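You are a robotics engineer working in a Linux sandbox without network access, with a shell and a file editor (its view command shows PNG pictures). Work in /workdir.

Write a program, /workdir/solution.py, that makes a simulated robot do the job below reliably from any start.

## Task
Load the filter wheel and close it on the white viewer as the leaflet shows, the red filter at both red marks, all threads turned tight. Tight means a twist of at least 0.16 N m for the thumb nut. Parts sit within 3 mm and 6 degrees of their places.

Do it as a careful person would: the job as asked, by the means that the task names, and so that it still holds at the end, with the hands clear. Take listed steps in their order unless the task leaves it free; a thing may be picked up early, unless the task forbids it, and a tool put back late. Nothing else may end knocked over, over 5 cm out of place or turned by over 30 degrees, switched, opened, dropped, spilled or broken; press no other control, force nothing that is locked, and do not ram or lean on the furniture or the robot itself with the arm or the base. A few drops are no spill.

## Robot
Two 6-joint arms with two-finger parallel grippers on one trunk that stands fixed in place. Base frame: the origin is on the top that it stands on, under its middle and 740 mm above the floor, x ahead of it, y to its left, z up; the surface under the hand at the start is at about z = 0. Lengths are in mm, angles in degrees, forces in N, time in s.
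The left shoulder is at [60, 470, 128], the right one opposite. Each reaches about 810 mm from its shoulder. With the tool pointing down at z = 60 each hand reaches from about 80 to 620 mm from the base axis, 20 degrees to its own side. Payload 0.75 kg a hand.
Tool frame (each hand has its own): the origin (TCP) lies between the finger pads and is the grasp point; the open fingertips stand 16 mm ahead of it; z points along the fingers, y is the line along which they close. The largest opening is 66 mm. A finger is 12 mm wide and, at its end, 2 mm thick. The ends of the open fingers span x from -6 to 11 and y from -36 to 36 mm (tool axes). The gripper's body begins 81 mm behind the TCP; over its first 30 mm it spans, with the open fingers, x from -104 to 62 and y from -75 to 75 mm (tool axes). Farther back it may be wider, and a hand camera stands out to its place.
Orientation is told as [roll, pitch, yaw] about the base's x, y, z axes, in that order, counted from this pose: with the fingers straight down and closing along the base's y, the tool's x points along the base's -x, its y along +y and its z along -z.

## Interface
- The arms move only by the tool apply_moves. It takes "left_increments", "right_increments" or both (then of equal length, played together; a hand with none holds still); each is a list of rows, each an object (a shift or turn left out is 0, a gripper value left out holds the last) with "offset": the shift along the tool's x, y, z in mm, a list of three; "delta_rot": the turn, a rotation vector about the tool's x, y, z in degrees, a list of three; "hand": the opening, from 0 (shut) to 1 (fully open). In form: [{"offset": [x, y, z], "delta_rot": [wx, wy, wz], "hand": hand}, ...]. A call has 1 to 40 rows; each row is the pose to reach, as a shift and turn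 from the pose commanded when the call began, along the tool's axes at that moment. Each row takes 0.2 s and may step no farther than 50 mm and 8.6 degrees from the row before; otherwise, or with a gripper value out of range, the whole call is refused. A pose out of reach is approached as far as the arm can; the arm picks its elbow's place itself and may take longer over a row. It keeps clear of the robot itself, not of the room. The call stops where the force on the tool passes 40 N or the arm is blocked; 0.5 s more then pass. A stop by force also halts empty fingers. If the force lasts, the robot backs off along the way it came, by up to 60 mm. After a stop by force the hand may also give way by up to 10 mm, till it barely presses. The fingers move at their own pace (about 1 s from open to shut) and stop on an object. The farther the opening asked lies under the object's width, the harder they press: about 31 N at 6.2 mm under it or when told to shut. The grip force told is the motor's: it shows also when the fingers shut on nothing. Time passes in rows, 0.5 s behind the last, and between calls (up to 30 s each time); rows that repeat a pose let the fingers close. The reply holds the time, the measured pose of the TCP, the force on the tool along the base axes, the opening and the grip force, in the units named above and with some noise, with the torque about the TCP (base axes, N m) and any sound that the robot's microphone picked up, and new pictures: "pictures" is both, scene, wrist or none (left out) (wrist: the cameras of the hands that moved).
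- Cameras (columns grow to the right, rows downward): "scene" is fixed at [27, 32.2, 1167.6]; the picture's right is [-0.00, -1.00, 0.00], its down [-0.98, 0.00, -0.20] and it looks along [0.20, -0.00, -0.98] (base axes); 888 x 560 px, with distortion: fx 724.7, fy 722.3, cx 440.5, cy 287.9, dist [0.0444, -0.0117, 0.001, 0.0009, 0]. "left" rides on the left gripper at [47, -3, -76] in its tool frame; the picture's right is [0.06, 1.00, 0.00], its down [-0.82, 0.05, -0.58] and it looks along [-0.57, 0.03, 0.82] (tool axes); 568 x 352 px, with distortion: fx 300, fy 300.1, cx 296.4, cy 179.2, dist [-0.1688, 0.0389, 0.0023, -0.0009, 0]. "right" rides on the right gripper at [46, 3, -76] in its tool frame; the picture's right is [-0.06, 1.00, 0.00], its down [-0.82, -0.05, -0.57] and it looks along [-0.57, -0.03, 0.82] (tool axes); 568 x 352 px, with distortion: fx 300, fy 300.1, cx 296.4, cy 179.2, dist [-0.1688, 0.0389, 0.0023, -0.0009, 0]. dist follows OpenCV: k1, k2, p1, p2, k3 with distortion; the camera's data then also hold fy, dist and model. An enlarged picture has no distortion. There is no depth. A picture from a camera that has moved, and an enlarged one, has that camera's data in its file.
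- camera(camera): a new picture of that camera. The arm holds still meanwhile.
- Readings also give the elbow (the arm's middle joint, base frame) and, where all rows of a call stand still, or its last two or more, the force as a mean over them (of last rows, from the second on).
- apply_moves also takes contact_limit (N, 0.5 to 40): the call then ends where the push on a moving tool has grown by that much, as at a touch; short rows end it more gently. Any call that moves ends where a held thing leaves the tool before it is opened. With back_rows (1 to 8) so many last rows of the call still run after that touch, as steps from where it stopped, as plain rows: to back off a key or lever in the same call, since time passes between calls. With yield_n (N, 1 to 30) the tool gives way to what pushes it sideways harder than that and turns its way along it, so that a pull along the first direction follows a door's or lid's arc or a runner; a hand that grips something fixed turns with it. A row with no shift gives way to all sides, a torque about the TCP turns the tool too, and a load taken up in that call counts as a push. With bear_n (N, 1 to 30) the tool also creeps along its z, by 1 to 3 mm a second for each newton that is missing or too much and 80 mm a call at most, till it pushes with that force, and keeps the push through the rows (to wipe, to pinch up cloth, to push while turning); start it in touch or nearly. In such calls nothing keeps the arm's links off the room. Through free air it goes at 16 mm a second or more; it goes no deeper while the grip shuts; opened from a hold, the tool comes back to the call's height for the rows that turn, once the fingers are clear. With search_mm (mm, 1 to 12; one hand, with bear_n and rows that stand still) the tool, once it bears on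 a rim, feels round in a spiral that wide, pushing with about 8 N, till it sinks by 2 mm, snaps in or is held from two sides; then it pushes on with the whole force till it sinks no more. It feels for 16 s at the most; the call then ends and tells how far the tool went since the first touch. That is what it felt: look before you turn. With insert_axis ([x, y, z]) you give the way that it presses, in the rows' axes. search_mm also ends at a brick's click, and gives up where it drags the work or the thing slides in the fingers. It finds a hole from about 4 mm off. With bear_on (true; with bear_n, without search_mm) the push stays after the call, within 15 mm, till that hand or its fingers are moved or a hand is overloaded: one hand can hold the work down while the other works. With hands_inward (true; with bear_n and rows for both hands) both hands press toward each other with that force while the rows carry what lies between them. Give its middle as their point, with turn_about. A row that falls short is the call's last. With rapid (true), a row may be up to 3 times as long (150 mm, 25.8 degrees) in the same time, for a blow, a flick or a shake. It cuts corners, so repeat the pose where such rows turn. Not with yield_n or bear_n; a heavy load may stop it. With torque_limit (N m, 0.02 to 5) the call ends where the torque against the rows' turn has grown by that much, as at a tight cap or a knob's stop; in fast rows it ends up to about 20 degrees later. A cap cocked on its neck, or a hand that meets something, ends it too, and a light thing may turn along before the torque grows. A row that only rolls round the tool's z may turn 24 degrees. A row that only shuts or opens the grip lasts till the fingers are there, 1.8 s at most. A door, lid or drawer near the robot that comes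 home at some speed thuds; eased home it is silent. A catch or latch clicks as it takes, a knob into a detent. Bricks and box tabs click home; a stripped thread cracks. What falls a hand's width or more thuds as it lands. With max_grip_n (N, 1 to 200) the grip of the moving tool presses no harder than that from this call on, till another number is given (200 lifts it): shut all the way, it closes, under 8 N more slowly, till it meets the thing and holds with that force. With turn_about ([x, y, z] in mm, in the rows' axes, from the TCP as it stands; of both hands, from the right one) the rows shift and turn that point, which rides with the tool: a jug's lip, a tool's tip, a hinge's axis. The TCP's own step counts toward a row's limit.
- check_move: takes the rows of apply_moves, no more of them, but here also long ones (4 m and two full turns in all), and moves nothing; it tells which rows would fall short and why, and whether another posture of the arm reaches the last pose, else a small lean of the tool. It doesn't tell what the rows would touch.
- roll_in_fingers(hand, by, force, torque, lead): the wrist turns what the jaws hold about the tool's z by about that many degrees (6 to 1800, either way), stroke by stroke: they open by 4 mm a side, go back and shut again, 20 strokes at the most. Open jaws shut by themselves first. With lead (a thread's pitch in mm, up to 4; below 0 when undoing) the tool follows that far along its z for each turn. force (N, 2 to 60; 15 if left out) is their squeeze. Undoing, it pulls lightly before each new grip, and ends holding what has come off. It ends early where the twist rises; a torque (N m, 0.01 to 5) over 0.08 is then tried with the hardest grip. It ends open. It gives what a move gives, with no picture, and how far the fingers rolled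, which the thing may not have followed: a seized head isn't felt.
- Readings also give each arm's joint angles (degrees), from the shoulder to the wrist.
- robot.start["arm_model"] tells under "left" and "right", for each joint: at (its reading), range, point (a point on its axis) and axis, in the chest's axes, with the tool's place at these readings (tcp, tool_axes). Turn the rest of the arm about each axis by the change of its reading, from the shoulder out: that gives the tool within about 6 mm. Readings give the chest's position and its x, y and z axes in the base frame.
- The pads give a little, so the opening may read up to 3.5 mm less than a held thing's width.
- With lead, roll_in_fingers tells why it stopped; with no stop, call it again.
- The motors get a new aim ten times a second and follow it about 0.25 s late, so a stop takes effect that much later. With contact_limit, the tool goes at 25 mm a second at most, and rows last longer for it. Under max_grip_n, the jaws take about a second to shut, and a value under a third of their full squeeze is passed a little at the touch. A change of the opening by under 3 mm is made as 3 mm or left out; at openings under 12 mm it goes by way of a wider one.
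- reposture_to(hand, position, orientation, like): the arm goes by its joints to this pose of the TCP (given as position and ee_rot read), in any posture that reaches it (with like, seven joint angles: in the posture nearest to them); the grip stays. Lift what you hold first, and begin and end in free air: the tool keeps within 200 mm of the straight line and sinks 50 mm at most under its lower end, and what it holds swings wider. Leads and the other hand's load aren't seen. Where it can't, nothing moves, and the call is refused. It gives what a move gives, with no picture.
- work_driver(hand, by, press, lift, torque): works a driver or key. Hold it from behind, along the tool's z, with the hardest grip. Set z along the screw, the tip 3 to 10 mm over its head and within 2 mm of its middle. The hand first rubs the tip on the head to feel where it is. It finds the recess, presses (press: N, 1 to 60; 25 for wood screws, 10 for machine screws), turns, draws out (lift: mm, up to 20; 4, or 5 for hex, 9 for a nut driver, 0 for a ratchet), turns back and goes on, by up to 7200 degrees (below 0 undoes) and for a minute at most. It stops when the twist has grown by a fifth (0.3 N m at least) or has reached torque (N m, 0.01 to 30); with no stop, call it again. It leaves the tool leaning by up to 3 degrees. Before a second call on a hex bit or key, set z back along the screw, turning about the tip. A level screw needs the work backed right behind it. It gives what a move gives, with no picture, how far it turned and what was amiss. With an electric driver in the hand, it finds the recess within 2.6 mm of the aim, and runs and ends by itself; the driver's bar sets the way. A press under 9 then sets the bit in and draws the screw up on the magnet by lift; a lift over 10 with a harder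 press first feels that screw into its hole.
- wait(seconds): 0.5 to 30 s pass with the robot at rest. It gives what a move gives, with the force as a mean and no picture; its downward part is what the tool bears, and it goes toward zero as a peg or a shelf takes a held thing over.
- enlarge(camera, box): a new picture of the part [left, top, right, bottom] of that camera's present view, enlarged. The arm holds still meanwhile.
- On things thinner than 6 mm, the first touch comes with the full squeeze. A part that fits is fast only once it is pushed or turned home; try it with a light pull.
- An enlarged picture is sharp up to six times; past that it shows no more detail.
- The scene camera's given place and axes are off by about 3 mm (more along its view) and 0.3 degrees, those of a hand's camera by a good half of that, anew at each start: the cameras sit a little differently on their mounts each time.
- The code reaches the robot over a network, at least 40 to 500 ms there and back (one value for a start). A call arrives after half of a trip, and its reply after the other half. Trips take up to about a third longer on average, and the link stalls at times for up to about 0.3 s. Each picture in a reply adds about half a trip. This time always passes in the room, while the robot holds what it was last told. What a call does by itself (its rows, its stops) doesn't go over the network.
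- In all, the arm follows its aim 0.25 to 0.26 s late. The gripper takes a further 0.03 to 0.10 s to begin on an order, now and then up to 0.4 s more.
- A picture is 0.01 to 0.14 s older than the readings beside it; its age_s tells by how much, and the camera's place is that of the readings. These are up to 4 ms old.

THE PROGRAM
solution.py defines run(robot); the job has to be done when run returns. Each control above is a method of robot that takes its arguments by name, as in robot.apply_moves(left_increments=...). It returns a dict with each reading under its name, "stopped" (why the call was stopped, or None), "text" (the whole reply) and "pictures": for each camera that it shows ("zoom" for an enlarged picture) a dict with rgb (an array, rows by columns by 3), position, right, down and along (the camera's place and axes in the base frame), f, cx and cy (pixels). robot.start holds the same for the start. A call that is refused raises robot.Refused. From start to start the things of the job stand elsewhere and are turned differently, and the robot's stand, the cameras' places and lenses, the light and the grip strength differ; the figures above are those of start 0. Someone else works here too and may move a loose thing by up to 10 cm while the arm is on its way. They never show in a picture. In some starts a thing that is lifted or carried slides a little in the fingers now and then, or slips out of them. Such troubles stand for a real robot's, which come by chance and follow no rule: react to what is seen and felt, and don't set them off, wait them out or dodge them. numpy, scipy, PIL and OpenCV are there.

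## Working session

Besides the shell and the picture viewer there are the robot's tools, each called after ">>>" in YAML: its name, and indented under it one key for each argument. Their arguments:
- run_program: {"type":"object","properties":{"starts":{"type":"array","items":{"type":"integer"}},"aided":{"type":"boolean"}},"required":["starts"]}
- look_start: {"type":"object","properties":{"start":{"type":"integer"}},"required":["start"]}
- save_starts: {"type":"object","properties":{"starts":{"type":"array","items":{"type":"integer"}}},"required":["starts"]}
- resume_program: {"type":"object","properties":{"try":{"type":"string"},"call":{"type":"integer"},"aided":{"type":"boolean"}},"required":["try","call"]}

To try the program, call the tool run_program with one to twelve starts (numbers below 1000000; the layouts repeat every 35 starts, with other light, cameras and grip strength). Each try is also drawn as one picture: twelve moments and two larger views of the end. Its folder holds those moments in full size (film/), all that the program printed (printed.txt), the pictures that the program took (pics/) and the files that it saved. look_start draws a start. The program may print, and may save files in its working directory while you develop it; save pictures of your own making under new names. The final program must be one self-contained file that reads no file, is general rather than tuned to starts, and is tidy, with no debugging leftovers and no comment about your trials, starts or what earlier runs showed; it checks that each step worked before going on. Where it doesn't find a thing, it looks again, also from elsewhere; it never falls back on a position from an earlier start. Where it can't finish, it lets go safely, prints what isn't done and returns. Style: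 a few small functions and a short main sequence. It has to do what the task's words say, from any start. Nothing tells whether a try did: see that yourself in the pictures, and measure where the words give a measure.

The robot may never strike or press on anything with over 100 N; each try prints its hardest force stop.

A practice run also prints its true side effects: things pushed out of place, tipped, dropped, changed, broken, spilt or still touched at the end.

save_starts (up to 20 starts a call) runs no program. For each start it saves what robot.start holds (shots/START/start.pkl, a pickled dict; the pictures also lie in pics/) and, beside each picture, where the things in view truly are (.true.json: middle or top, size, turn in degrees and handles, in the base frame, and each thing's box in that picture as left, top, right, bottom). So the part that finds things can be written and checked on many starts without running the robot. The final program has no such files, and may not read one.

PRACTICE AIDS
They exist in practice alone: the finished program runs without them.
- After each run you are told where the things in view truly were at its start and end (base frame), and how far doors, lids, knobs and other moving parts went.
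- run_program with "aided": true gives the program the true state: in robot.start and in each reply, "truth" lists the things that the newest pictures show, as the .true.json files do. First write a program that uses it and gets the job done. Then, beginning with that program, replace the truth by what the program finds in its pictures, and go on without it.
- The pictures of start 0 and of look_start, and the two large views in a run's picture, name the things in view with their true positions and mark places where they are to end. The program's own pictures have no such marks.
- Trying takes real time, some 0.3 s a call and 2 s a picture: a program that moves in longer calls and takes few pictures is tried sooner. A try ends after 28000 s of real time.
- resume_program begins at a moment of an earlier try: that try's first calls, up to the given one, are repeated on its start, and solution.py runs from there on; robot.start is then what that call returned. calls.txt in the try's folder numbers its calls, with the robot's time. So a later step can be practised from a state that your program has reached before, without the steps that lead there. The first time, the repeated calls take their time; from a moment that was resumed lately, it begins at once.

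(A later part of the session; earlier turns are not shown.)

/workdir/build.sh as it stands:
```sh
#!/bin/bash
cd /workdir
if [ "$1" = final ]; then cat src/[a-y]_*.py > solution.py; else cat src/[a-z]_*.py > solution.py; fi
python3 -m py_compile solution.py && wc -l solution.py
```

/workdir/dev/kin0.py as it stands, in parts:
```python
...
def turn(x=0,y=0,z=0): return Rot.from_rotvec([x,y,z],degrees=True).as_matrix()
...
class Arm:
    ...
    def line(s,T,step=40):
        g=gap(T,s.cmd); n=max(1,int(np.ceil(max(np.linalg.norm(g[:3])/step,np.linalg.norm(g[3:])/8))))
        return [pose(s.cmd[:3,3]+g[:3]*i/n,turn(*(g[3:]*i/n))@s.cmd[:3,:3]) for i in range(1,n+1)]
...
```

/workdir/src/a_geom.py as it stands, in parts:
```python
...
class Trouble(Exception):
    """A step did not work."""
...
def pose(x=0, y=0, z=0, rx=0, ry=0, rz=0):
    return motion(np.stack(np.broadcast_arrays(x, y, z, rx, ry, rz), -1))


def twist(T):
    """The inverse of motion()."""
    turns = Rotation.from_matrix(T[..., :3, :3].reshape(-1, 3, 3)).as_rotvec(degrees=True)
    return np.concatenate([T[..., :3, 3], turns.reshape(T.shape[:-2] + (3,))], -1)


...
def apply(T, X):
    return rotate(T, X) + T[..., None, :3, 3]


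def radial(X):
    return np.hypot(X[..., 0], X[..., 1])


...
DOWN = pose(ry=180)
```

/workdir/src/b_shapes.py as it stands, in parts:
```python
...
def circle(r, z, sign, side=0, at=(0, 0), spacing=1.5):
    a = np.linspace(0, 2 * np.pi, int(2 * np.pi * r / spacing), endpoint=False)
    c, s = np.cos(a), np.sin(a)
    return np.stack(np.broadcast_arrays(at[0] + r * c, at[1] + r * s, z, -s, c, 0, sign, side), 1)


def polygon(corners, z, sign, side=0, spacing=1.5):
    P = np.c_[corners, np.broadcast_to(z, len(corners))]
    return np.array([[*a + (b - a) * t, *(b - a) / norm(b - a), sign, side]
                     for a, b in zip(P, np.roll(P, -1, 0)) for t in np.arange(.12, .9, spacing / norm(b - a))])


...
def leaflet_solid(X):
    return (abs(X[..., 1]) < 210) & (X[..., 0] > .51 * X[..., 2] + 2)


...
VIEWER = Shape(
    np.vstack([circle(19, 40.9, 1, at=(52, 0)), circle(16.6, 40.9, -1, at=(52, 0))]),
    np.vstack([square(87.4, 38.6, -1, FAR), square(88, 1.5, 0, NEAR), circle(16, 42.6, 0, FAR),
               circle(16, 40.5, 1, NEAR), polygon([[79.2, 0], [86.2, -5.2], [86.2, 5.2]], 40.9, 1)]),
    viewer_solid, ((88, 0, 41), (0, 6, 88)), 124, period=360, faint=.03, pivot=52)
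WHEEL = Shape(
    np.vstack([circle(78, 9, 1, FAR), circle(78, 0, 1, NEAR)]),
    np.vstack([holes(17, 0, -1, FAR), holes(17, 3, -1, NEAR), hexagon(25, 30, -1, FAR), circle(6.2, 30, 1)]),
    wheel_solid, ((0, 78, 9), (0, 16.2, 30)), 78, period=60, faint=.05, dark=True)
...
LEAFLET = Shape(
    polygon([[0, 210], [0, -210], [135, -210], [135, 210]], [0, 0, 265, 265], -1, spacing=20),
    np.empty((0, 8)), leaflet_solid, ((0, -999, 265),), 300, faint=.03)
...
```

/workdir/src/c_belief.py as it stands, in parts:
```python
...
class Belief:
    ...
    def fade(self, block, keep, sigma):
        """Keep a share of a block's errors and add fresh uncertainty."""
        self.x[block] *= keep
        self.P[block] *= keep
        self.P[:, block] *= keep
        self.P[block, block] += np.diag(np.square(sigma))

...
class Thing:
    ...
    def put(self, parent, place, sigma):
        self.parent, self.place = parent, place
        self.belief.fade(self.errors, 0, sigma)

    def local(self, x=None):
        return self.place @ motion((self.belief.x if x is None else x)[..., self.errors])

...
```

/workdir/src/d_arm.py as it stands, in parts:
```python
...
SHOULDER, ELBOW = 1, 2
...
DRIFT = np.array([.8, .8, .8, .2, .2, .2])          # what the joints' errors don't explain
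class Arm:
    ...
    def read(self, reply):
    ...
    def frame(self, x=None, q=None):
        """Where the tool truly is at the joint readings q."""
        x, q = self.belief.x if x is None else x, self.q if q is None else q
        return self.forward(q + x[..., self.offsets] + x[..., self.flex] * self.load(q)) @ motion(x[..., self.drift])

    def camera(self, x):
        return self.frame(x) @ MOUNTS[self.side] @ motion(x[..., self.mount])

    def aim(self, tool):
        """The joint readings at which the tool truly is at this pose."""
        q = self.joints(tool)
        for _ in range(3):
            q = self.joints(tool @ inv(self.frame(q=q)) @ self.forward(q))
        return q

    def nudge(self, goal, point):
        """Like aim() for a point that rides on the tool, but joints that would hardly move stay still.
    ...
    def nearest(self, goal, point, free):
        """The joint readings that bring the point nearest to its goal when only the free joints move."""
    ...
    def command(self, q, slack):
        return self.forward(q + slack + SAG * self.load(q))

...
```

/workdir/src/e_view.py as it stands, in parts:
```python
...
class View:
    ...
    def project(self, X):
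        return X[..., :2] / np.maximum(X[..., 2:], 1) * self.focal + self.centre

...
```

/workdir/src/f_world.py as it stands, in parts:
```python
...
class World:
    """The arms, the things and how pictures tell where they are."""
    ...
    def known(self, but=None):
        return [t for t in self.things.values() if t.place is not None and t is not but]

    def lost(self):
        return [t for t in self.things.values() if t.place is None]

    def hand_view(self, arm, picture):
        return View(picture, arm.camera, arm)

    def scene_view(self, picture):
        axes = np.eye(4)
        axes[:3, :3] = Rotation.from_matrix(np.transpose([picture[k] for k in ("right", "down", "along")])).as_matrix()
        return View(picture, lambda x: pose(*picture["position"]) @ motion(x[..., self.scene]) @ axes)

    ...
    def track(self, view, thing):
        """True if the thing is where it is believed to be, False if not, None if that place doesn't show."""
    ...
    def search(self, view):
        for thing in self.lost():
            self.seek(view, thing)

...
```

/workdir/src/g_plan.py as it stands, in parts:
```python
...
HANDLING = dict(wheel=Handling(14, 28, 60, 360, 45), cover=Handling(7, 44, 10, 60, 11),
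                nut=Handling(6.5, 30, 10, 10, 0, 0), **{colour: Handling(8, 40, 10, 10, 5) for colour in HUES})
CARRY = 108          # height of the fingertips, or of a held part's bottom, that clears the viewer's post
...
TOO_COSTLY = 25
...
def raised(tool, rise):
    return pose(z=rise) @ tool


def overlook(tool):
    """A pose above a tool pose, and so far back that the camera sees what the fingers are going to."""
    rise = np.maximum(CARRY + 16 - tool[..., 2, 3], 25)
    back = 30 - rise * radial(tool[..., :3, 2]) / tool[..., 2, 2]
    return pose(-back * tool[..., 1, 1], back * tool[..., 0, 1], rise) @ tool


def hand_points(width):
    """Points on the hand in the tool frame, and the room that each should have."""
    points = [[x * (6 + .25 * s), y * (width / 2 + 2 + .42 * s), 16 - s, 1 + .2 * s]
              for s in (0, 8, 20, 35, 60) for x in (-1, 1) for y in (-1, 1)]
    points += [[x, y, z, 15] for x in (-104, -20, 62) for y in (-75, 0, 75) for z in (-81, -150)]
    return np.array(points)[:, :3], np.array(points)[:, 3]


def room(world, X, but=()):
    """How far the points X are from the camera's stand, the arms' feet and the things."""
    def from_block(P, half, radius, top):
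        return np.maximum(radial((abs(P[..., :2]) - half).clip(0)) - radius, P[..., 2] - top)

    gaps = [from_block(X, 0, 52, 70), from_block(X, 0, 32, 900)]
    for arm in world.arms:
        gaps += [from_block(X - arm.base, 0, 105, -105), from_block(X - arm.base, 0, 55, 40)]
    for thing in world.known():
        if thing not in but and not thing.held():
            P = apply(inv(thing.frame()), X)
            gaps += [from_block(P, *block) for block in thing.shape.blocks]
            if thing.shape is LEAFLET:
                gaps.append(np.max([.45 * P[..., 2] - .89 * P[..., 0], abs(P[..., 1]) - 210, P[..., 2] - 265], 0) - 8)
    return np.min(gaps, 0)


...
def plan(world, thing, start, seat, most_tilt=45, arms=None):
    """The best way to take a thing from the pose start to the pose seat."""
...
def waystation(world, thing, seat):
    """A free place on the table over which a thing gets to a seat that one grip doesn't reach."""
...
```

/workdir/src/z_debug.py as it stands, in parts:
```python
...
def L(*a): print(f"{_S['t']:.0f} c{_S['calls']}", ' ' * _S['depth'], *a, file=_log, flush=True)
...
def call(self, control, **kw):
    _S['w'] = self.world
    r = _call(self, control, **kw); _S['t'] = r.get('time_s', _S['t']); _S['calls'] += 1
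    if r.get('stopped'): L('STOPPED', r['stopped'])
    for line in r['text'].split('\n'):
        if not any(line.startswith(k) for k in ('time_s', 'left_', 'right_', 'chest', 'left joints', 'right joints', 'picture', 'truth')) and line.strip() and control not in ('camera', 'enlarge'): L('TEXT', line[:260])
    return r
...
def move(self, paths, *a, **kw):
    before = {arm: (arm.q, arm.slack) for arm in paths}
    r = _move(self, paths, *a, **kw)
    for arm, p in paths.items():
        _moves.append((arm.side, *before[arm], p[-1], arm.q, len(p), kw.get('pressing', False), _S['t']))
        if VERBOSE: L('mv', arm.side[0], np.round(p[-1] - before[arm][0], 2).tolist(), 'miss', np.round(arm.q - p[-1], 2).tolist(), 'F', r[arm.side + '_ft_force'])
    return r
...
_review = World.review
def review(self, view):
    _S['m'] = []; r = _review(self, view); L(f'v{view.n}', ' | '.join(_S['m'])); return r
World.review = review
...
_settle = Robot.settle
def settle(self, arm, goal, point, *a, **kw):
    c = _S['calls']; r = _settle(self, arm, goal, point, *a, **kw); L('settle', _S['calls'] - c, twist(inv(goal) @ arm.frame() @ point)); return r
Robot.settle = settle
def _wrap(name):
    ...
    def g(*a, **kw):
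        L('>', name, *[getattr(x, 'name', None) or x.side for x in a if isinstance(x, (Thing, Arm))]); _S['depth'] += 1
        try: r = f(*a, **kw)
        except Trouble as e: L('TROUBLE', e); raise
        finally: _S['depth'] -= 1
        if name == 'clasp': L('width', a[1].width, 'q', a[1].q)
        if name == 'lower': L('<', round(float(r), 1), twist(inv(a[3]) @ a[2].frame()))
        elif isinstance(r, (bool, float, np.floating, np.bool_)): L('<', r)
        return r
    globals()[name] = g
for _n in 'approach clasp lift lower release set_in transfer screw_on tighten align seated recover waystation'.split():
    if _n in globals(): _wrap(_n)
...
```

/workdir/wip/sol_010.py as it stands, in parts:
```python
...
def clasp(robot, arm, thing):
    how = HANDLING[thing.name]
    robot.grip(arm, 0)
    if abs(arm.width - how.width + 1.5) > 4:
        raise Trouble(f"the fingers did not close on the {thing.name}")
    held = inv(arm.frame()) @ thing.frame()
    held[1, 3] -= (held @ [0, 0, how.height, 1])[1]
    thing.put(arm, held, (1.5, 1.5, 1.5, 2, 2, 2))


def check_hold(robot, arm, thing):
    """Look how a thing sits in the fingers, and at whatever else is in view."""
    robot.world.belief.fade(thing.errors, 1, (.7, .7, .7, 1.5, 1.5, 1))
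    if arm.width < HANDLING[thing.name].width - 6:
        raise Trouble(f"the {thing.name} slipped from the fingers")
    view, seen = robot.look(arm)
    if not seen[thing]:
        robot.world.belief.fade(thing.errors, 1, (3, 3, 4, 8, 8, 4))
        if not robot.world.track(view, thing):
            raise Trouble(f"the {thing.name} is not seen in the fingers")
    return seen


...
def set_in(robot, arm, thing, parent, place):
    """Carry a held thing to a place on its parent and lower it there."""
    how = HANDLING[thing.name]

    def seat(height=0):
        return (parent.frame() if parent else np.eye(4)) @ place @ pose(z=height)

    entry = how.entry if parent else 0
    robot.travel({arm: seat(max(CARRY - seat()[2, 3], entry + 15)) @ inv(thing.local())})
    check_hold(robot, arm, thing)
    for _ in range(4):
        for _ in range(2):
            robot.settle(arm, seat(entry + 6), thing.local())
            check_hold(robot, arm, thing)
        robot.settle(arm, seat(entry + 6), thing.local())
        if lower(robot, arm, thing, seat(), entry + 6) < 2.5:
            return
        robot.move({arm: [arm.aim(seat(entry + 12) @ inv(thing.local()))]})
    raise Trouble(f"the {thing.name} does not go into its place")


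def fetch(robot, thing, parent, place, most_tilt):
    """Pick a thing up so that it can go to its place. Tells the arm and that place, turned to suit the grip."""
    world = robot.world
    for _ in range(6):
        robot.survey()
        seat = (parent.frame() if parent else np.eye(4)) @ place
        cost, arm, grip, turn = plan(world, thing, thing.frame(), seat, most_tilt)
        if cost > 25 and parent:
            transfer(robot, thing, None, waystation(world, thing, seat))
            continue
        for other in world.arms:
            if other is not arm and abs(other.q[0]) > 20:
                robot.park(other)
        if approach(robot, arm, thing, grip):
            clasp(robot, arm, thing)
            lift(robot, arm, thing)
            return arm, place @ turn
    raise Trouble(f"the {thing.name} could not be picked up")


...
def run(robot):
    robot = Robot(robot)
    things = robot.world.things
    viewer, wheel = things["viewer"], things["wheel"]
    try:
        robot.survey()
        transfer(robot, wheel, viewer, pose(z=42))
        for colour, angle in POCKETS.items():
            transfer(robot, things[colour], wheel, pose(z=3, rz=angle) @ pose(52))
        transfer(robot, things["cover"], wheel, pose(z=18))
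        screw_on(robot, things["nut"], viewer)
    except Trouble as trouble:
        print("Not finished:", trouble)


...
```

```bash
cd /workdir && python3 - <<'E'
def sub(f,a,b,n=1):
    s=open(f).read(); assert s.count(a)>=1,(f,a); open(f,'w').write(s.replace(a,b) if n==0 else s.replace(a,b,n))
B='src/b_shapes.py'
sub(B,'polygon([[0, 210], [0, -210], [135, -210], [135, 210]], [0, 0, 265, 265], -1, spacing=20)','polygon([[3, 211], [3, -211], [155, -211], [155, 211]], [5, 5, 265, 265], -1, spacing=10)')
sub(B,'.51 * X[..., 2] + 2','.585 * X[..., 2] + 2')
sub('src/g_plan.py','.45 * P[..., 2] - .89 * P[..., 0]','.5 * P[..., 2] - .87 * P[..., 0]')
E
cat > src/h_job.py <<'E'


# -------------------------------------------------------------------- moving

TUCKED = np.array([0, -5, 95, 0, 85, 0])
# Hand poses to look round from: bearing from the shoulder toward the middle, distance, tilt, turn.
LOOKOUTS = [(-25, 240, -12, 0), (15, 240, -12, 0), (55, 240, -12, 0), (65, 240, -12, 50),
            (60, 360, 0, 0), (30, 360, 0, 0), (0, 360, 0, 0), (-45, 240, -12, 0)]


class Robot:
    """Moves and looks, keeping the world up to date."""

    def __init__(self, robot):
        self.robot, self.world = robot, World(robot.start)

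    def call(self, control, **arguments):
        reply = getattr(self.robot, control)(**arguments)
        for arm in self.world.arms:
            if arm.side + "_position" in reply:
                arm.read(reply)
        return reply

    def move(self, paths, pace=.7, pressing=False, **options):
        """Lead each arm through its list of joint readings."""
        plans = {arm: arm.rows(path, pace) for arm, path in paths.items()}
        count = max(map(len, plans.values()))
        for first in range(0, count, 40):
            increments = {}
            for arm, steps in plans.items():
                steps = [steps[min(i, len(steps) - 1)] for i in range(first, min(first + 40, count))]
                rows = twist(inv(arm.command(arm.q, arm.slack)) @ arm.command(*np.transpose(steps, (1, 0, 2))))
                increments[arm.side + "_increments"] = [
                    dict(offset=row[:3].tolist(), delta_rot=row[3:].tolist(), hand=arm.opening / 66) for row in rows]
            reply = self.call("apply_moves", **increments, **options)
            for arm, steps in plans.items():
                q, arm.slack = steps[min(first + 39, len(steps) - 1)]
                if pressing and not reply["stopped"]:
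                    arm.slack = arm.slack + q - arm.q
            if reply["stopped"]:
                raise Trouble("a move was stopped: " + reply["stopped"])

    def grip(self, arm, opening):
        arm.opening = opening
        self.call("apply_moves", **{arm.side + "_increments": [dict(hand=opening / 66)] * 2})

    def route(self, arm, goal):
        """Joint readings that lead to a tool pose; the arm draws in on its way as far as is needed."""
        points = hand_points(arm.opening)[0]
        for thing in self.world.known():
            if thing.parent is arm:
                points = np.vstack([points, apply(thing.local(), circle(thing.shape.radius, 0, 0, spacing=20)[:, :3])])
        end, routes = arm.aim(goal), []
        for share in (0, .2, .4, .7, 1):
            path = [q + share * (TUCKED - q) * [0, 1, 1, 1, 1, 0] for q in (arm.q, end) if share] + [end]
            along = np.concatenate([np.linspace(a, b, 25) for a, b in zip([arm.q] + path, path)])
            gaps = room(self.world, apply(arm.frame(q=along), points)).min(-1)
            routes.append((min(gaps.min(), gaps[0] - 3, gaps[-1] - 3, 15) - 2 * share, share, path))
        return max(routes)[2]

    def travel(self, arm, *goals):
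        """Go round whatever is in the way to the first tool pose, and straight on to the others."""
        self.move({arm: self.route(arm, goals[0]) + [arm.aim(goal) for goal in goals[1:]]})

    def rise(self, arm, height=CARRY):
        """Straight up until the fingertips are at this height."""
        tool = arm.frame()
        rise = max(height + 16 - tool[2, 3], 20)
        self.move({arm: [arm.aim(raised(tool, rise * share / 3)) for share in (1, 2, 3)]})

    def settle(self, arm, goal, tolerance):
        """Bring the tool to its goal, in as many small moves as friction calls for. True if it gets there."""
        for _ in range(5):
            if (abs(twist(inv(goal) @ arm.frame())) < tolerance).all():
                return True
            self.move({arm: [arm.nudge(goal, np.eye(4))]})
        return (abs(twist(inv(goal) @ arm.frame())) < 2 * np.array(tolerance)).all()

    def look(self, arm, within=300):
        """Take a picture with a hand's camera and fit what it shows. Tells what track() said of each thing."""
        view = self.world.hand_view(arm, self.call("camera", camera=arm.side)["pictures"][arm.side])
        self.world.belief.fade(arm.drift, 1, DRIFT / 4)
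        return view, self.world.review(view, within)

    def scene_views(self):
        picture = self.call("camera", camera="scene")["pictures"]["scene"]
        whole = self.world.scene_view(picture)
        yield whole
        eye = inv(whole.camera(self.world.belief.x))
        for x, y in np.mgrid[140:441:300, -400:401:400].reshape(2, -1).T:
            corners = whole.project(apply(eye, [x, y, 0] + np.array([[a, b, 0] for a in (-230, 230) for b in (-280, 280)])))
            corners = (corners - whole.centre + [picture["cx"], picture["cy"]]).clip(0, picture["rgb"].shape[1::-1])
            if np.ptp(corners, axis=0).min() > 40:
                box = np.r_[corners.min(0), corners.max(0)].astype(int).tolist()
                yield self.world.scene_view(self.call("enlarge", camera="scene", box=box)["pictures"]["zoom"])

    @staticmethod
    def lookout(arm, bearing, distance, tilt, turn):
        inward = -np.sign(arm.base[1])
        return pose(*arm.base[:2], rz=inward * bearing) @ pose(distance, 0, 300, rz=inward * turn) @ pose(ry=-tilt) @ DOWN

    def survey(self):
        """Look round with all cameras until every thing's place is known."""
        world = self.world
        for number, spot in enumerate(LOOKOUTS):
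            if not world.lost():
                break
            self.move({arm: self.route(arm, self.lookout(arm, *spot)) for arm in world.arms})
            for view in self.scene_views() if number % 2 == 0 else ():
                world.review(view)
                world.search(view)
                if not world.lost():
                    return
            for arm in world.arms:
                world.search(self.look(arm, 2000)[0])

    def make_way(self, busy=None):
        """Swing the idle arms away from the middle."""
        for arm in self.world.arms:
            if arm is not busy and abs(arm.q[0]) > 30:
                self.travel(arm, self.lookout(arm, *LOOKOUTS[0]))
E
cat > src/i_steps.py <<'E'


# ------------------------------------------------------------------- the job

def sight(robot, arm, thing, tool):
    """Look at a thing from over a tool pose. False if it turns out to be elsewhere."""
    world, expected = robot.world, thing.frame()
    robot.make_way(arm)
    robot.travel(arm, overlook(tool))
    return confirm(robot, arm, thing) and radial(twist(inv(expected) @ thing.frame())) < 25


def confirm(robot, arm, thing):
    """Check that a thing is where it is believed to be; if it is not, seek it in the same picture."""
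    if thing.parent is None:
        robot.world.belief.fade(thing.errors, 1, (1.5, 1.5, 0, 0, 0, 1))
    view, seen = robot.look(arm)
    if not seen[thing] and thing.parent is None:
        thing.place = None
        robot.world.search(view)
    return bool(seen[thing])


def approach(robot, arm, thing, grip):
    """Bring the open fingers round a thing. False if that doesn't work out."""
    how = HANDLING[thing.name]
    arm.opening = how.width + 16
    tool, above = thing.frame() @ grip, thing.shape.top - how.height + 14
    robot.travel(arm, raised(tool, max(CARRY + 16 - tool[2, 3], above)), raised(tool, above))
    if (confirm(robot, arm, thing) and robot.settle(arm, raised(thing.frame() @ grip, above), (2, 2, 5, 2, 2, 2))
            and robot.settle(arm, thing.frame() @ grip, (1.5, 2, 1.5, 2, 2, 2)) and confirm(robot, arm, thing)):
        return True
    robot.rise(arm)
    return False


def clasp(robot, arm, thing):
    how = HANDLING[thing.name]
    robot.grip(arm, 0)
    if abs(arm.width - how.width + 1.5) > 4:
        raise Trouble(f"the fingers did not close on the {thing.name}")
    held = inv(arm.frame()) @ thing.frame()
    held[1, 3] -= (held @ [0, 0, how.height, 1])[1]
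    thing.put(arm, held, (1.5, 1.5, 1.5, 2, 2, 2))


def check_hold(robot, arm, thing):
    """Look how a thing sits in the fingers, and at whatever else is in view."""
    robot.world.belief.fade(thing.errors, 1, (.7, .7, .7, 1.5, 1.5, 1))
    if arm.width < HANDLING[thing.name].width - 6:
        raise Trouble(f"the {thing.name} slipped from the fingers")
    view, seen = robot.look(arm)
    if not seen[thing]:
        robot.world.belief.fade(thing.errors, 1, (3, 3, 4, 8, 8, 4))
        if not robot.world.track(view, thing):
            raise Trouble(f"the {thing.name} is not seen in the fingers")
    return seen


def fetch(robot, thing, parent, place):
    """Pick a thing up so that it can go to its place. Tells the arm and that place, turned to suit the grip."""
    world, how = robot.world, HANDLING[thing.name]

    def best_way(arms=None):
        if parent is None:
            return plan(world, thing, thing.frame(), place, arms=arms)
        return plan(world, thing, thing.frame(), parent.frame() @ place, how.most_tilt, arms)

    for _ in range(6):
        robot.survey()
        way = best_way()
        arm = way.arm
        if way.cost > TOO_COSTLY and parent:
            transfer(robot, thing, None, waystation(world, thing, parent.frame() @ place))
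            continue
        # The wheel will hide the viewer from the hand, so the hand looks at the viewer first.
        if parent and parent.shape is VIEWER and thing.shape is WHEEL:
            robot.make_way(arm)
            robot.travel(arm, raised(parent.frame() @ place @ way.grip, how.entry + 15))
            if not confirm(robot, arm, parent):
                continue
        if not sight(robot, arm, thing, thing.frame() @ way.grip):
            continue
        way = best_way([arm])
        if approach(robot, arm, thing, way.grip):
            clasp(robot, arm, thing)
            robot.rise(arm, 0)
            check_hold(robot, arm, thing)
            robot.rise(arm, CARRY + how.height)
            return arm, place @ way.turn
    raise Trouble(f"the {thing.name} could not be picked up")


def line_up(robot, arm, thing, entry):
    """Poise a held thing so that the shoulder alone takes it to entry(). Tells the joint readings there.

    One joint that moves by itself keeps its course, however friction makes it stick and slip.
    """
    for attempt in range(9):
        check_hold(robot, arm, thing)
        q = arm.nearest(entry(), thing.local(), np.arange(6) != ELBOW)
        poised = np.where(np.arange(6) == SHOULDER, q, arm.q)
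        miss = twist(inv(entry()) @ arm.frame(q=poised) @ thing.local())
        gap = (inv(entry()) @ thing.frame())[2, 3]
        tilt = radial(twist(inv(entry()) @ arm.frame(q=q) @ thing.local())[3:5])
        if not 3 < gap < 16 or tilt > 1.5:
            robot.move({arm: [arm.aim(entry() @ pose(z=8) @ inv(thing.local()))]})
        elif radial(miss) < .5 + .1 * attempt and abs(miss[5]) < 1.5:
            break
        else:
            robot.move({arm: [np.where(np.arange(6) == SHOULDER, arm.q, q)]})
    return poised


def lower(robot, arm, thing, seat, poised):
    """Lower a held thing into its seat and press it there. Tells how high it came to rest."""
    def height(q=None):
        return (inv(seat) @ arm.frame(q=q) @ thing.local())[2, 3]

    down = np.eye(6)[SHOULDER]
    down /= height(poised) - height(poised + down)
    robot.move({arm: [poised + 11 * down]}, pressing=True)
    for goal in np.arange(height(poised) - 18, -12, -9):
        if height() > goal + 20:
            break
        robot.move({arm: [arm.aim(seat @ pose(z=goal) @ inv(thing.local()))]}, pressing=True)
    if height() > 2:
        robot.move({arm: [arm.q + 16 * down]}, pressing=True)
    return height()


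def set_in(robot, arm, thing, parent, place):
    """Carry a held thing to a place on its parent and lower it there."""
    how = HANDLING[thing.name]
    entry = how.entry if parent else 0

    def seat(height=0):
        return (parent.frame() if parent else np.eye(4)) @ place @ pose(z=height)

    def tool(height):
        return seat(height) @ inv(thing.local())

    above = max(CARRY - seat()[2, 3], entry + 15)
    if parent and thing.shape.radius < 50:
        robot.travel(arm, overlook(tool(0) if above < 25 else raised(tool(above), -25)))
        check_hold(robot, arm, thing)
    robot.travel(arm, tool(above), tool(entry + 8))
    for _ in range(5):
        poised = line_up(robot, arm, thing, lambda: seat(entry))
        if lower(robot, arm, thing, seat(), poised) < 3:
            return
        robot.move({arm: [arm.aim(raised(arm.frame(), 6)), arm.aim(tool(entry + 8))]})
    raise Trouble(f"the {thing.name} does not go into its place")


def release(robot, arm, thing, parent, place):
    robot.move({arm: [arm.q]})
    robot.grip(arm, HANDLING[thing.name].width + 9)
    thing.put(parent, place, (.3, .3, .3, .3, .3, 2))
    if parent and parent.shape is WHEEL:
        robot.world.belief.fade(parent.errors, 1, (0, 0, 0, 0, 0, 1.5))
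    robot.rise(arm)


def transfer(robot, thing, parent, place):
    arm, place = fetch(robot, thing, parent, place)
    set_in(robot, arm, thing, parent, place)
    release(robot, arm, thing, parent, place)
    robot.look(arm)


def screw_on(robot, nut, viewer):
    arm, place = fetch(robot, nut, viewer, pose(z=88))
    set_in(robot, arm, nut, viewer, place)
    for _ in range(4):
        reply = robot.call("roll_in_fingers", hand=arm.side, by=1800, torque=.25, lead=1.25)
        L('nut', twist(inv(viewer.frame()) @ arm.frame() @ DOWN))
        robot.look(arm)
    arm.opening = 50
    robot.rise(arm)
    robot.look(arm)


POCKETS = dict(blue=120, yellow=60, red=0, purple=300, green=240, orange=180)


def run(robot):
    robot = Robot(robot)
    things = robot.world.things
    viewer, wheel = things["viewer"], things["wheel"]
    try:
        robot.survey()
        transfer(robot, wheel, viewer, pose(z=42))
        for colour, angle in POCKETS.items():
            transfer(robot, things[colour], wheel, pose(z=3, rz=angle) @ pose(52))
        transfer(robot, things["cover"], wheel, pose(z=18))
        screw_on(robot, things["nut"], viewer)
    except Trouble as trouble:
        print("Not finished:", trouble)
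E
python3 - <<'E'
def sub(f,a,b,n=1):
    s=open(f).read(); assert s.count(a)>=1,(f,a); open(f,'w').write(s.replace(a,b) if n==0 else s.replace(a,b,n))
Z='/workdir/src/z_debug.py'
sub(Z,"""np.round(arm.q - p[-1], 2).tolist(), 'F', r[arm.side + '_ft_force'])""","""np.round(arm.q - p[-1], 2).tolist(), 'F', _S['r'][arm.side + '_ft_force'])""")
sub(Z,"_S['calls'] += 1\n","_S['calls'] += 1; _S['r'] = r\n")
sub(Z,"def review(self, view):\n    _S['m'] = []; r = _review(self, view)","def review(self, view, *a):\n    _S['m'] = []; r = _review(self, view, *a)")
sub(Z,"""def settle(self, arm, goal, point, *a, **kw):
    c = _S['calls']; r = _settle(self, arm, goal, point, *a, **kw); L('settle', _S['calls'] - c, twist(inv(goal) @ arm.frame() @ point)); return r""",
"""def settle(self, arm, goal, *a, **kw):
    c = _S['calls']; r = _settle(self, arm, goal, *a, **kw); L('settle', _S['calls'] - c, twist(inv(goal) @ arm.frame())); return r""")
sub(Z,"""        elif isinstance(r, (bool""","""        elif name == 'line_up': L('<', twist(inv(a[3]()) @ a[1].frame(q=r) @ a[2].local()), 'gap', round(float((inv(a[3]()) @ a[2].frame())[2, 3]), 1))
        elif isinstance(r, (bool""")
sub(Z,"'approach clasp lift lower","'sight line_up approach clasp lift lower")
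sub(Z,"if not any(line.startswith(k)","if control == 'roll_in_fingers' or not any(line.startswith(k)")
E
./build.sh
```

```text
1126 solution.py
```

>>> run_program:
  starts: [0,3,14,4]

```text
start 0: the program ran to its end; ended at 578 s after 283 calls; force stops 0; side effects: none; picture: runs/015_start0/film.png
truly, at the start (base frame, mm): filter viewer middle [326.0, 8.0, 44.0], turned -80.0 degrees; filter wheel middle [310.0, 292.0, 15.0], turned -167.0 degrees; red filter middle [190.0, -374.0, 8.0], turned 99.0 degrees; yellow filter middle [199.0, 488.0, 8.0], turned 144.0 degrees; blue filter middle [492.0, 466.0, 8.0], turned 153.0 degrees; orange filter middle [283.0, -437.0, 8.0], turned 3.0 degrees; green filter middle [241.0, -189.0, 8.0], turned -147.0 degrees; purple filter middle [69.0, -227.0, 8.0], turned 26.0 degrees; wheel cover middle [400.0, -239.0, 8.0], turned -68.0 degrees; thumb nut middle [472.0, 99.0, 9.0], turned 164.0 degrees; leaflet middle [614.0, 50.0, 133.0], turned -90.0 degrees
truly, at the end (base frame, mm): filter viewer middle [326.0, 8.0, 44.0], turned -80.0 degrees; filter wheel middle [326.0, 8.0, 57.0], turned -93.0 degrees; red filter middle [274.0, 11.0, 53.0], turned 65.0 degrees; yellow filter middle [298.0, -35.0, 53.0], turned -156.0 degrees; blue filter middle [350.0, -38.0, 53.0], turned 78.0 degrees; orange filter middle [378.0, 5.0, 53.0], turned 41.0 degrees; green filter middle [355.0, 52.0, 53.0], turned -164.0 degrees; purple filter middle [303.0, 54.0, 53.0], turned -65.0 degrees; wheel cover middle [326.0, 8.0, 68.0], turned -34.0 degrees; thumb nut middle [326.0, 8.0, 91.0], turned -85.0 degrees; leaflet middle [614.0, 50.0, 133.0], turned -90.0 degrees

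start 3: the program ran to its end; ended at 391 s after 240 calls; force stops 0; side effects: fw nut is still touched; picture: runs/015_start3/film.png
truly, at the start (base frame, mm): filter viewer middle [287.0, 33.0, 44.0], turned -171.0 degrees; filter wheel middle [360.0, 278.0, 15.0], turned 74.0 degrees; red filter middle [168.0, -357.0, 8.0], turned 127.0 degrees; yellow filter middle [249.0, 418.0, 8.0], turned -95.0 degrees; blue filter middle [366.0, 427.0, 8.0], turned 155.0 degrees; orange filter middle [364.0, -367.0, 8.0], turned -129.0 degrees; green filter middle [152.0, -119.0, 8.0], turned -77.0 degrees; purple filter middle [66.0, -216.0, 8.0], turned 27.0 degrees; wheel cover middle [363.0, -189.0, 8.0], turned 72.0 degrees; thumb nut middle [428.0, 79.0, 9.0], turned 77.0 degrees; leaflet middle [604.0, 42.0, 133.0], turned -88.0 degrees
truly, at the end (base frame, mm): filter viewer middle [287.0, 33.0, 44.0], turned -171.0 degrees; filter wheel middle [287.0, 33.0, 57.0], turned -172.0 degrees; red filter middle [280.0, 85.0, 53.0], turned -34.0 degrees; yellow filter middle [239.0, 52.0, 53.0], turned -147.0 degrees; blue filter middle [246.0, 1.0, 53.0], turned 74.0 degrees; orange filter middle [295.0, -18.0, 53.0], turned -50.0 degrees; green filter middle [335.0, 14.0, 53.0], turned -118.0 degrees; purple filter middle [328.0, 66.0, 53.0], turned -66.0 degrees; wheel cover middle [288.0, 33.0, 68.0], turned 128.0 degrees; thumb nut middle [287.0, 33.0, 109.0], turned 12.0 degrees; leaflet middle [604.0, 42.0, 133.0], turned -88.0 degrees; large lens cell middle [390.0, -860.0, 10.0], turned -90.0 degrees; aperture ring middle [270.0, -880.0, 9.0], turned -90.0 degrees
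Not finished: the nut is not seen in the fingers

start 14: the program ran to its end; ended at 276 s after 191 calls; force stops 0; side effects: fw green is still touched; picture: runs/015_start14/film.png
truly, at the start (base frame, mm): filter viewer middle [299.0, -8.0, 44.0], turned 69.0 degrees; filter wheel middle [284.0, 261.0, 15.0], turned 174.0 degrees; red filter middle [256.0, -554.0, 8.0], turned -47.0 degrees; yellow filter middle [100.0, 317.0, 8.0], turned -11.0 degrees; blue filter middle [265.0, 457.0, 8.0], turned 99.0 degrees; orange filter middle [411.0, -464.0, 8.0], turned 92.0 degrees; green filter middle [275.0, -176.0, 8.0], turned 123.0 degrees; purple filter middle [168.0, -223.0, 8.0], turned 0.0 degrees; wheel cover middle [399.0, -273.0, 8.0], turned -2.0 degrees; thumb nut middle [564.0, 258.0, 9.0], turned -9.0 degrees; leaflet middle [614.0, -50.0, 133.0], turned -90.0 degrees
truly, at the end (base frame, mm): filter viewer middle [365.0, -39.0, 44.0], turned 68.0 degrees; filter wheel middle [365.0, -39.0, 57.0], turned 56.0 degrees; red filter middle [408.0, -68.0, 53.0], turned 67.0 degrees; yellow filter middle [412.0, -16.0, 53.0], turned 135.0 degrees; blue filter middle [369.0, 13.0, 53.0], turned 31.0 degrees; orange filter middle [411.0, -464.0, 8.0], turned 92.0 degrees; green filter middle [290.0, -68.0, 116.0], turned 82.0 degrees; purple filter middle [361.0, -91.0, 53.0], turned -22.0 degrees; wheel cover middle [399.0, -273.0, 8.0], turned -2.0 degrees; thumb nut middle [564.0, 258.0, 9.0], turned -9.0 degrees; leaflet middle [614.0, -50.0, 133.0], turned -90.0 degrees
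Not finished: the green is not seen in the fingers

start 4: the program ran to its end; ended at 276 s after 213 calls; force stops 0; side effects: fw orange is still touched; picture: runs/015_start4/film.png
truly, at the start (base frame, mm): filter viewer middle [285.0, 24.0, 44.0], turned -87.0 degrees; filter wheel middle [329.0, 223.0, 15.0], turned 94.0 degrees; red filter middle [42.0, -285.0, 8.0], turned 142.0 degrees; yellow filter middle [16.0, 139.0, 8.0], turned -111.0 degrees; blue filter middle [97.0, 297.0, 8.0], turned -5.0 degrees; orange filter middle [394.0, -424.0, 8.0], turned -45.0 degrees; green filter middle [234.0, -187.0, 8.0], turned 24.0 degrees; purple filter middle [237.0, -289.0, 8.0], turned -96.0 degrees; wheel cover middle [359.0, -215.0, 8.0], turned 91.0 degrees; thumb nut middle [430.0, 49.0, 9.0], turned -93.0 degrees; leaflet middle [564.0, 0.0, 133.0], turned -90.0 degrees
truly, at the end (base frame, mm): filter viewer middle [285.0, 24.0, 44.0], turned -87.0 degrees; filter wheel middle [285.0, 24.0, 57.0], turned -99.0 degrees; red filter middle [234.0, 32.0, 55.0], turned 98.0 degrees; yellow filter middle [252.0, -16.0, 53.0], turned -174.0 degrees; blue filter middle [304.0, -24.0, 53.0], turned 82.0 degrees; orange filter middle [307.0, -3.0, 113.0], turned -18.0 degrees; green filter middle [318.0, 64.0, 53.0], turned 49.0 degrees; purple filter middle [267.0, 74.0, 56.0], turned -72.0 degrees; wheel cover middle [359.0, -215.0, 8.0], turned 91.0 degrees; thumb nut middle [430.0, 49.0, 9.0], turned -93.0 degrees; leaflet middle [564.0, 0.0, 133.0], turned -90.0 degrees
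Not finished: the orange is not seen in the fingers
```

```bash
cd /workdir && for s in 0 3 14 4; do echo == $s; grep -E "> transfer|> lower|^[0-9]+ c[0-9]+ +< [0-9\[-]|TROUBLE|STOPPED|nut \[" runs/015_start$s/log.txt | grep -v "> lower" | cut -c1-110; done
```

```text
== 0
5 c2  v1 found nut [481.   94.9  -0. ] -3
5 c3  > transfer wheel viewer
57 c26    < [-0.1 -0.9 -0.  -0.8 -0.3  0.2] gap 4.1
65 c32    < 1.6 [-0.2 -0.6  1.6  0.4  0.2 -0.1]
69 c36  > transfer blue wheel
98 c56    < [-0.2 -0.2 -0.   0.1  0.5  0. ] gap 4.3
100 c57    < -0.4 [-0.3  0.5 -0.4  0.1  0.8  0. ]
104 c61  > transfer yellow wheel
104 c61   > transfer yellow
142 c77     < [-0.2 -0.1  0.1  0.6 -0.7  0.2] gap 7.7
144 c78     < -0.4 [-1.7 -0.2 -0.4  0.7 -0.8 -0. ]
174 c102    < [-0.3 -0.1  0.  -0.2 -0.1  0.1] gap 4.1
176 c103    < -0.1 [ 0.1  0.6 -0.1  0.4 -0.5  0.2]
180 c107  > transfer red wheel
217 c131    < [ 0.4  0.5  0.   0.3 -0.3 -0.1] gap 5.2
219 c132    < -0.9 [-0.2  0.1 -0.9 -0.3 -0.  -0.1]
224 c136  > transfer purple wheel
259 c160    < [ 0.5 -0.8 -0.2 -0.4 -0.8  0.3] gap 7.2
262 c162    < 0.7 [-1.3  0.3  0.7 -0.6 -1.   0.4]
267 c166  > transfer green wheel
297 c189    < [ 0.1 -0.   0.  -1.   0.6 -0.3] gap 11.7
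300 c191    < 0.2 [ 0.4  0.6  0.2 -0.7  0.6 -0.2]
306 c195  > transfer orange wheel
342 c221    < [-1.  -0.3 -0.1 -0.5  1.   0.1] gap 11.5
344 c222    < 0.8 [-1.2 -1.5  0.8 -0.7  1.4 -0.3]
350 c226  > transfer cover wheel
377 c246    < [ 0.  -0.1  0.  -0.1  0.5  0.3] gap 7.1
380 c248    < -0.3 [ 0.1 -0.3 -0.3 -0.  -0.4  0.2]
418 c272    < [-0.4 -0.  -0.  -0.4  0.   0.1] gap 10.8
420 c273    < -2.6 [-0.2 -0.  -2.6  0.1  0.1 -0.3]
470 c274   STOPPED the arm has no room for the strokes
470 c274   nut [ -0.3  -0.8  98.5  -2.3  -2.4 -67.6]
502 c276   STOPPED the force on the tool changed by as much as was asked; the commanded pose is now the measur
502 c276   nut [ -0.5   1.6 117.7  -3.2   3.3 112.6]
536 c278   STOPPED the arm has no room for the strokes
536 c278   nut [  0.4  -0.3 111.7  -3.7  -2.1 -58.3]
575 c280   STOPPED the arm has no room for the strokes
575 c280   nut [  1.3  -0.4 106.7  -4.1  -1.2 -38.1]
== 3
5 c4  v3 found nut [432.3  80.3  -0. ] 4
5 c4  > transfer wheel viewer
56 c22    < [ 0.6  0.2  0.1  0.5 -1.  -0. ] gap 8.1
64 c28    < 1.3 [-0.2 -0.5  1.3 -0.3  0.7 -0. ]
68 c32  > transfer blue wheel
95 c50    < [ 0.2  0.1 -0.   0.3 -0.5  0.1] gap 5.3
96 c51    < 1.4 [ 1.1  0.6  1.4  0.3 -0.6  0.4]
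101 c55  > transfer yellow wheel
134 c79    < [0.7 0.2 0.  0.1 0.8 0.2] gap 4.4
136 c80    < -0.9 [-0.8  0.4 -0.9  0.7  1.4 -0.2]
141 c84  > transfer red wheel
201 c113    < [ 0.8  0.3 -0.2  0.3 -0.6 -0.1] gap 4.6
203 c114    < 1.2 [ 2.7 -0.4  1.2  0.6 -1.1  0.4]
207 c118  > transfer purple wheel
245 c146    < [ 0.9  0.5 -0.3 -0.3 -0.6 -0.4] gap 3.2
248 c148    < 1.1 [ 0.4  0.8  1.1 -0.3 -0.7 -0.5]
253 c152  > transfer green wheel
281 c172    < [ 0.5 -0.2  0.1 -0.4  0.1 -0.2] gap 3.5
283 c173    < -0.8 [ 0.6 -1.6 -0.8 -1.   0.  -0.2]
288 c177  > transfer orange wheel
316 c196    < [-0.3 -0.1  0.   0.2 -0.  -0.2] gap 4.6
318 c197    < -0.2 [-0.3  0.2 -0.2  0.3  0.4 -0. ]
322 c201  > transfer cover wheel
347 c217    < [-0.4  0.4 -0.   0.4  0.4 -0.1] gap 7.1
351 c219    < 0.1 [ 0.5 -0.8  0.1 -0.3 -0.3 -0.4]
390 c240     TROUBLE the nut is not seen in the fingers
390 c240    TROUBLE the nut is not seen in the fingers
390 c240   TROUBLE the nut is not seen in the fingers
== 14
5 c7  v6 found nut [564.9 267.5  -0. ] 0
58 c26  > transfer wheel viewer
119 c64    < [-0.1  0.7 -0.1  0.3  0.3  0.1] gap 9.9
124 c70    < 0.9 [ 0.4 -0.2  0.9 -0.2 -0.3 -0.5]
129 c74  > transfer blue wheel
156 c97    < [ 0.  -0.   0.   0.1  0.6  0.1] gap 10.9
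158 c99    < 1.6 [ 0.9  1.4  1.6 -0.1  0.8  0.3]
162 c103  > transfer yellow wheel
194 c125    < [ 0.3 -0.1 -0.2 -0.1 -0.3 -0. ] gap 4.7
196 c127    < 2.8 [-1.9 -0.   2.8  0.3 -0.6  0.8]
201 c131  > transfer red wheel
230 c151    < [-0.2 -0.3  0.  -0.1 -0.5 -0.2] gap 3.4
231 c152    < 1.1 [-0.  -0.2  1.1  0.1 -0.4  0.1]
235 c156  > transfer purple wheel
254 c172    < [ 0.6 -0.2  0.  -0.6  0.2 -0. ] gap 6.8
256 c173    < -1.0 [-1.1 -0.3 -1.  -1.   0.9  0.3]
260 c177  > transfer green wheel
276 c191    TROUBLE the green is not seen in the fingers
276 c191   TROUBLE the green is not seen in the fingers
== 4
5 c2  v1 found nut [430.6  45.   -0. ] -2
5 c2  > transfer wheel viewer
49 c20    < [-0.5  0.4  0.  -0.4 -0.1 -0. ] gap 5.3
54 c26    < 1.0 [-0.5  0.2  1.   0.2  0.  -0.1]
58 c30  > transfer blue wheel
78 c47    < [ 0.   0.   0.   0.2 -0.4 -0.1] gap 4.1
79 c48    < -1.3 [ 0.1 -0.  -1.3  0.5 -0.9 -0.3]
83 c52  > transfer yellow wheel
83 c52   > transfer yellow
114 c70     < [ 0.5 -0.2  0.   0.   0.   0. ] gap 3.7
115 c71     < -1.8 [ 0.5 -0.7 -1.8 -0.3  1.3  0.3]
143 c95    < [-0.6 -0.1  0.   0.2  1.  -0.5] gap 4.0
145 c96    < -1.4 [-0.4  0.2 -1.4 -0.   1.4 -0.3]
148 c100  > transfer red wheel
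187 c128    < [ 0.5 -0.9  0.2 -0.2  0.1  0.1] gap 3.1
189 c130    < 1.8 [-0.1 -1.2  1.8 -1.2  0.8 -0.6]
193 c134  > transfer purple wheel
220 c161    < [ 0.9  0.1  0.1 -0.2  0.2 -0.1] gap 11.0
222 c162    < 0.4 [ 2.4  1.1  0.4 -0.3  0.4 -0.3]
225 c166  > transfer green wheel
252 c194    < [-0.1 -0.7 -0.  -0.5  0.7  0.3] gap 8.0
253 c195    < -0.4 [ 0.3 -0.9 -0.4 -0.8  0.9  0.4]
257 c199  > transfer orange wheel
276 c213    TROUBLE the orange is not seen in the fingers
276 c213   TROUBLE the orange is not seen in the fingers
```

```bash
cd /workdir && grep -v " mv " runs/015_start0/log.txt | sed -n '/> screw_on/,$p' | sed -n '/> lower/,$p' | grep -vE "TEXT (right|chest|left_(joint|elbow))" | cut -c1-330
```

```text
418 c272    > lower left nut
420 c273    < -2.6 [-0.2 -0.  -2.6  0.1  0.1 -0.3]
470 c274   STOPPED the arm has no room for the strokes
470 c274   TEXT time_s: 470.1
470 c274   TEXT left_position: [322.4, 0.9, 96.7]
470 c274   TEXT left_ee_rot: [-1.6, -0.9, 123.3]
470 c274   TEXT left_ft_force: [4.1, -7.0, 6.4]
470 c274   TEXT left_torque: [0.16, 0.17, 0.02]
470 c274   TEXT left_gripper_width: 37.1
470 c274   TEXT left_grip_force: 14.5
470 c274   TEXT fingers rolled: 409.0
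470 c274   TEXT strokes: 7
470 c274   TEXT stopped: the arm has no room for the strokes
470 c274   nut [ -0.3  -0.8  98.5  -2.3  -2.4 -67.6]
470 c275   v105 cov 0.86/2 [ 0.1 -1.4 -0.1 -0.3  0.2  0. ] | vie 0.91/1 [ 0.2  0.  -0.1  0.1 -0.1  0.1] | nut 0.18/1 [-0.  -0.2  0.  -0.   0.1 -0. ] | yel 0.30/6 | pur 0.58/0
502 c276   STOPPED the force on the tool changed by as much as was asked; the commanded pose is now the measured one
502 c276   TEXT time_s: 502.1
502 c276   TEXT left_position: [323.2, -0.9, 115.7]
502 c276   TEXT left_ee_rot: [1.9, 1.6, -56.4]
502 c276   TEXT left_ft_force: [0.4, -0.9, -0.5]
502 c276   TEXT left_torque: [-0.04, 0.03, 0.0]
502 c276   TEXT left_gripper_width: 65.9
502 c276   TEXT left_grip_force: 0.0
502 c276   TEXT stopped: the force on the tool changed by as much as was asked; the commanded pose is now the measured one
502 c276   TEXT fingers rolled: 0.0
502 c276   TEXT strokes: 0
502 c276   nut [ -0.5   1.6 117.7  -3.2   3.3 112.6]
502 c277   v106 cov 0.79/0 [-0.  -0.  -0.   0.1  0.1  0.1] | vie 0.81/1 [ 0.2 -0.  -0.2  0.1 -0.1  0. ] | nut 0.08/0 [ 0. -0.  0.  0. -0. -0.]
536 c278   STOPPED the arm has no room for the strokes
536 c278   TEXT time_s: 536.0
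536 c278   TEXT left_position: [322.4, 0.2, 109.6]
536 c278   TEXT left_ee_rot: [-2.8, -1.0, 132.6]
536 c278   TEXT left_ft_force: [1.1, -2.3, 0.1]
536 c278   TEXT left_torque: [0.01, -0.03, 0.05]
536 c278   TEXT left_gripper_width: 29.2
536 c278   TEXT left_grip_force: 13.9
536 c278   TEXT fingers rolled: 163.0
536 c278   TEXT strokes: 5
536 c278   TEXT stopped: the arm has no room for the strokes
536 c278   nut [  0.4  -0.3 111.7  -3.7  -2.1 -58.3]
536 c279   v107 cov 0.80/1 [-0.  -0.4  0.  -0.2  0.1 -0. ] | vie 0.94/1 [ 0.2 -0.1 -0.1  0.1 -0.1 -0. ] | nut 0.07/0 [ 0.  -0.   0.1 -0.1  0.  -0. ]
575 c280   STOPPED the arm has no room for the strokes
575 c280   TEXT time_s: 575.0
575 c280   TEXT left_position: [321.7, 0.2, 104.6]
575 c280   TEXT left_ee_rot: [-3.2, 0.1, 152.8]
575 c280   TEXT left_ft_force: [-0.8, 2.8, -0.4]
575 c280   TEXT left_torque: [-0.32, 0.14, 0.04]
575 c280   TEXT left_gripper_width: 29.5
575 c280   TEXT left_grip_force: 14.4
575 c280   TEXT fingers rolled: 74.0
575 c280   TEXT strokes: 4
575 c280   TEXT stopped: the arm has no room for the strokes
575 c280   nut [  1.3  -0.4 106.7  -4.1  -1.2 -38.1]
575 c281   v108 cov 0.75/2 [-0.1 -0.2  0.2 -0.2 -0.2  0.1] | vie 0.93/1 [ 0.1 -0.1 -0.1  0.1  0.   0. ] | nut 0.04/0 [ 0. -0. -0.  0.  0. -0.]
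577 c283   v109 cov 0.71/1 [ 0.1  0.2 -0.1 -0.1 -0.2  0. ] | vie 0.96/2 [ 0.1 -0.1 -0.4  0.1  0.  -0. ] | nut 0.10/0 [ 0. -0.  0. -0. -0. -0.]
```

```bash
cd /workdir && for s in 3 14 4; do echo == $s; grep -v " mv " runs/015_start$s/log.txt | tail -12 | cut -c1-250; done; python3 - <<'E'
import glob
for s in (3,14,4): print(sorted(glob.glob(f'/workdir/runs/015_start{s}/v*.pkl'))[-1])
E
```

```text
== 3
378 c232    v89 nut 0.81/1 [-0.3 -0.   0.5  0.1 -0.1  0.1]
378 c232   < True
378 c232   > clasp left nut
380 c233   width 28.1 q [-44.3  55.2  50.2  -4.   76.7 -48.6]
381 c235   v90 nut 0.81/2 [ 0.4 -0.1 -2.1  0.2  1.4  0. ]
384 c236   > set_in left nut viewer
387 c238    v91 cov 0.89/3 [-0.2 -0.7  0.7  0.1 -0.4 -0.1] | vie 0.96/7 [-0.3 -0.2 -0.9  0.2  0.3  0.1] | nut 0.74/0 [ 0.   0.   0.1  0.  -0.  -0. ] | red 0.00/0 | yel 0.44/13
390 c239    > line_up left nut
390 c240     v92 cov 0.77/2 [ 0.2  0.3  0.5 -0.  -0.1  0. ] | vie 0.91/1 [-0.   0.1 -0.3  0.1  0.1  0.1] | nut 0.54/0 [ 0.1 -0.1 -0.1 -0.3 -0.3 -0. ] | pur 0.29/5
390 c240     TROUBLE the nut is not seen in the fingers
390 c240    TROUBLE the nut is not seen in the fingers
390 c240   TROUBLE the nut is not seen in the fingers
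== 14
265 c181    v83 cov 0.88/1 [-0.7  0.2  0.1 -0.2 -0.  -0. ] | whe 0.52/1 [ 0.3  0.  -0.4 -0.   0.1 -0. ] | vie 0.94/17 [ 0.   0.6  1.6 -0.4 -0.  -0.1] | gre 0.89/3 [-0.3 -0.9 -0.6 -0.1  0.   2.5]
266 c182    settle 1 [ 1.1 -0.8  3.7 -0.   0.3 -0.1]
268 c184    settle 2 [-0.6 -0.3  0.3 -0.2  0.3  0.5]
268 c185    v84 cov 0.91/2 [ 0.3  0.4 -0.3 -0.1  0.2  0. ] | vie 0.76/6 [-0.1  0.3  0.9 -0.3 -0.1  0. ] | gre 0.85/4 [ 0.8  0.1 -0.7 -0.2  0.1  1.2]
268 c185   < True
268 c185   > clasp right green
270 c186   width 38.9 q [ 54.6  25.1 102.5  -3.   53.1  -1.3]
271 c188   v85 cov 0.82/1 [-0.   0.1 -0.2 -0.1  0.1  0.1] | whe 0.67/6 [ 0.1 -0.1 -0.9  0.3  0.1  0. ] | vie 0.67/10 [ 0.1  0.4  0.7 -0.5  0.2 -0.1] | gre 0.80/1 [ 0.9 -0.7 -1.2 -0.4  0.5 -0. ]
274 c189   > set_in right green wheel
276 c191    v86 whe 0.88/2 [ 1.2 -0.8 -0.2 -0.2 -0.1 -0.1] | vie 0.95/7 [ 0.1 -0.8  0.2  0.2  0.   0.1] | gre 0.49/0 [ 0.1 -0.  -0.3 -0.3  0.  -0. ] | pur 0.96/0 | red 0.76/1 | yel 0.82/1
276 c191    TROUBLE the green is not seen in the fingers
276 c191   TROUBLE the green is not seen in the fingers
== 4
264 c203    v78 ora 0.78/3 [ 0.7  0.2 -1.3  0.   0.2  2. ]
265 c204    settle 1 [1.9 0.7 2.2 0.3 0.1 0.5]
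267 c206    settle 2 [ 0.3 -0.6  0.7  0.1  0.1 -0. ]
267 c207    v79 ora 0.83/0 [ 0.   0.1  0.  -0.   0.1 -0. ]
267 c207   < True
267 c207   > clasp right orange
269 c208   width 38.8 q [  7.3  14.4 118.5   1.3  36.    4.3]
270 c210   v80 ora 0.71/0 [-0.2  0.  -0.2  0.  -0.  -0. ]
272 c211   > set_in right orange wheel
276 c213    v81 whe 0.82/0 [0.3 0.3 0.3 0.1 0.  0. ] | vie 0.87/0 [-0.   0.  -0.1  0.   0.   0.1] | lea 0.88/0 | cov 0.62/0 | ora 0.54/0 [-0.2  0.   0.2  0.1  0.3  0. ] | blu 0.83/1 | red 0.69/1 | pur 0.42/0 | nut 1.00/0
276 c213    TROUBLE the orange is not seen in the fingers
276 c213   TROUBLE the orange is not seen in the fingers
/workdir/runs/015_start3/v092.pkl
/workdir/runs/015_start14/v086.pkl
/workdir/runs/015_start4/v081.pkl
```

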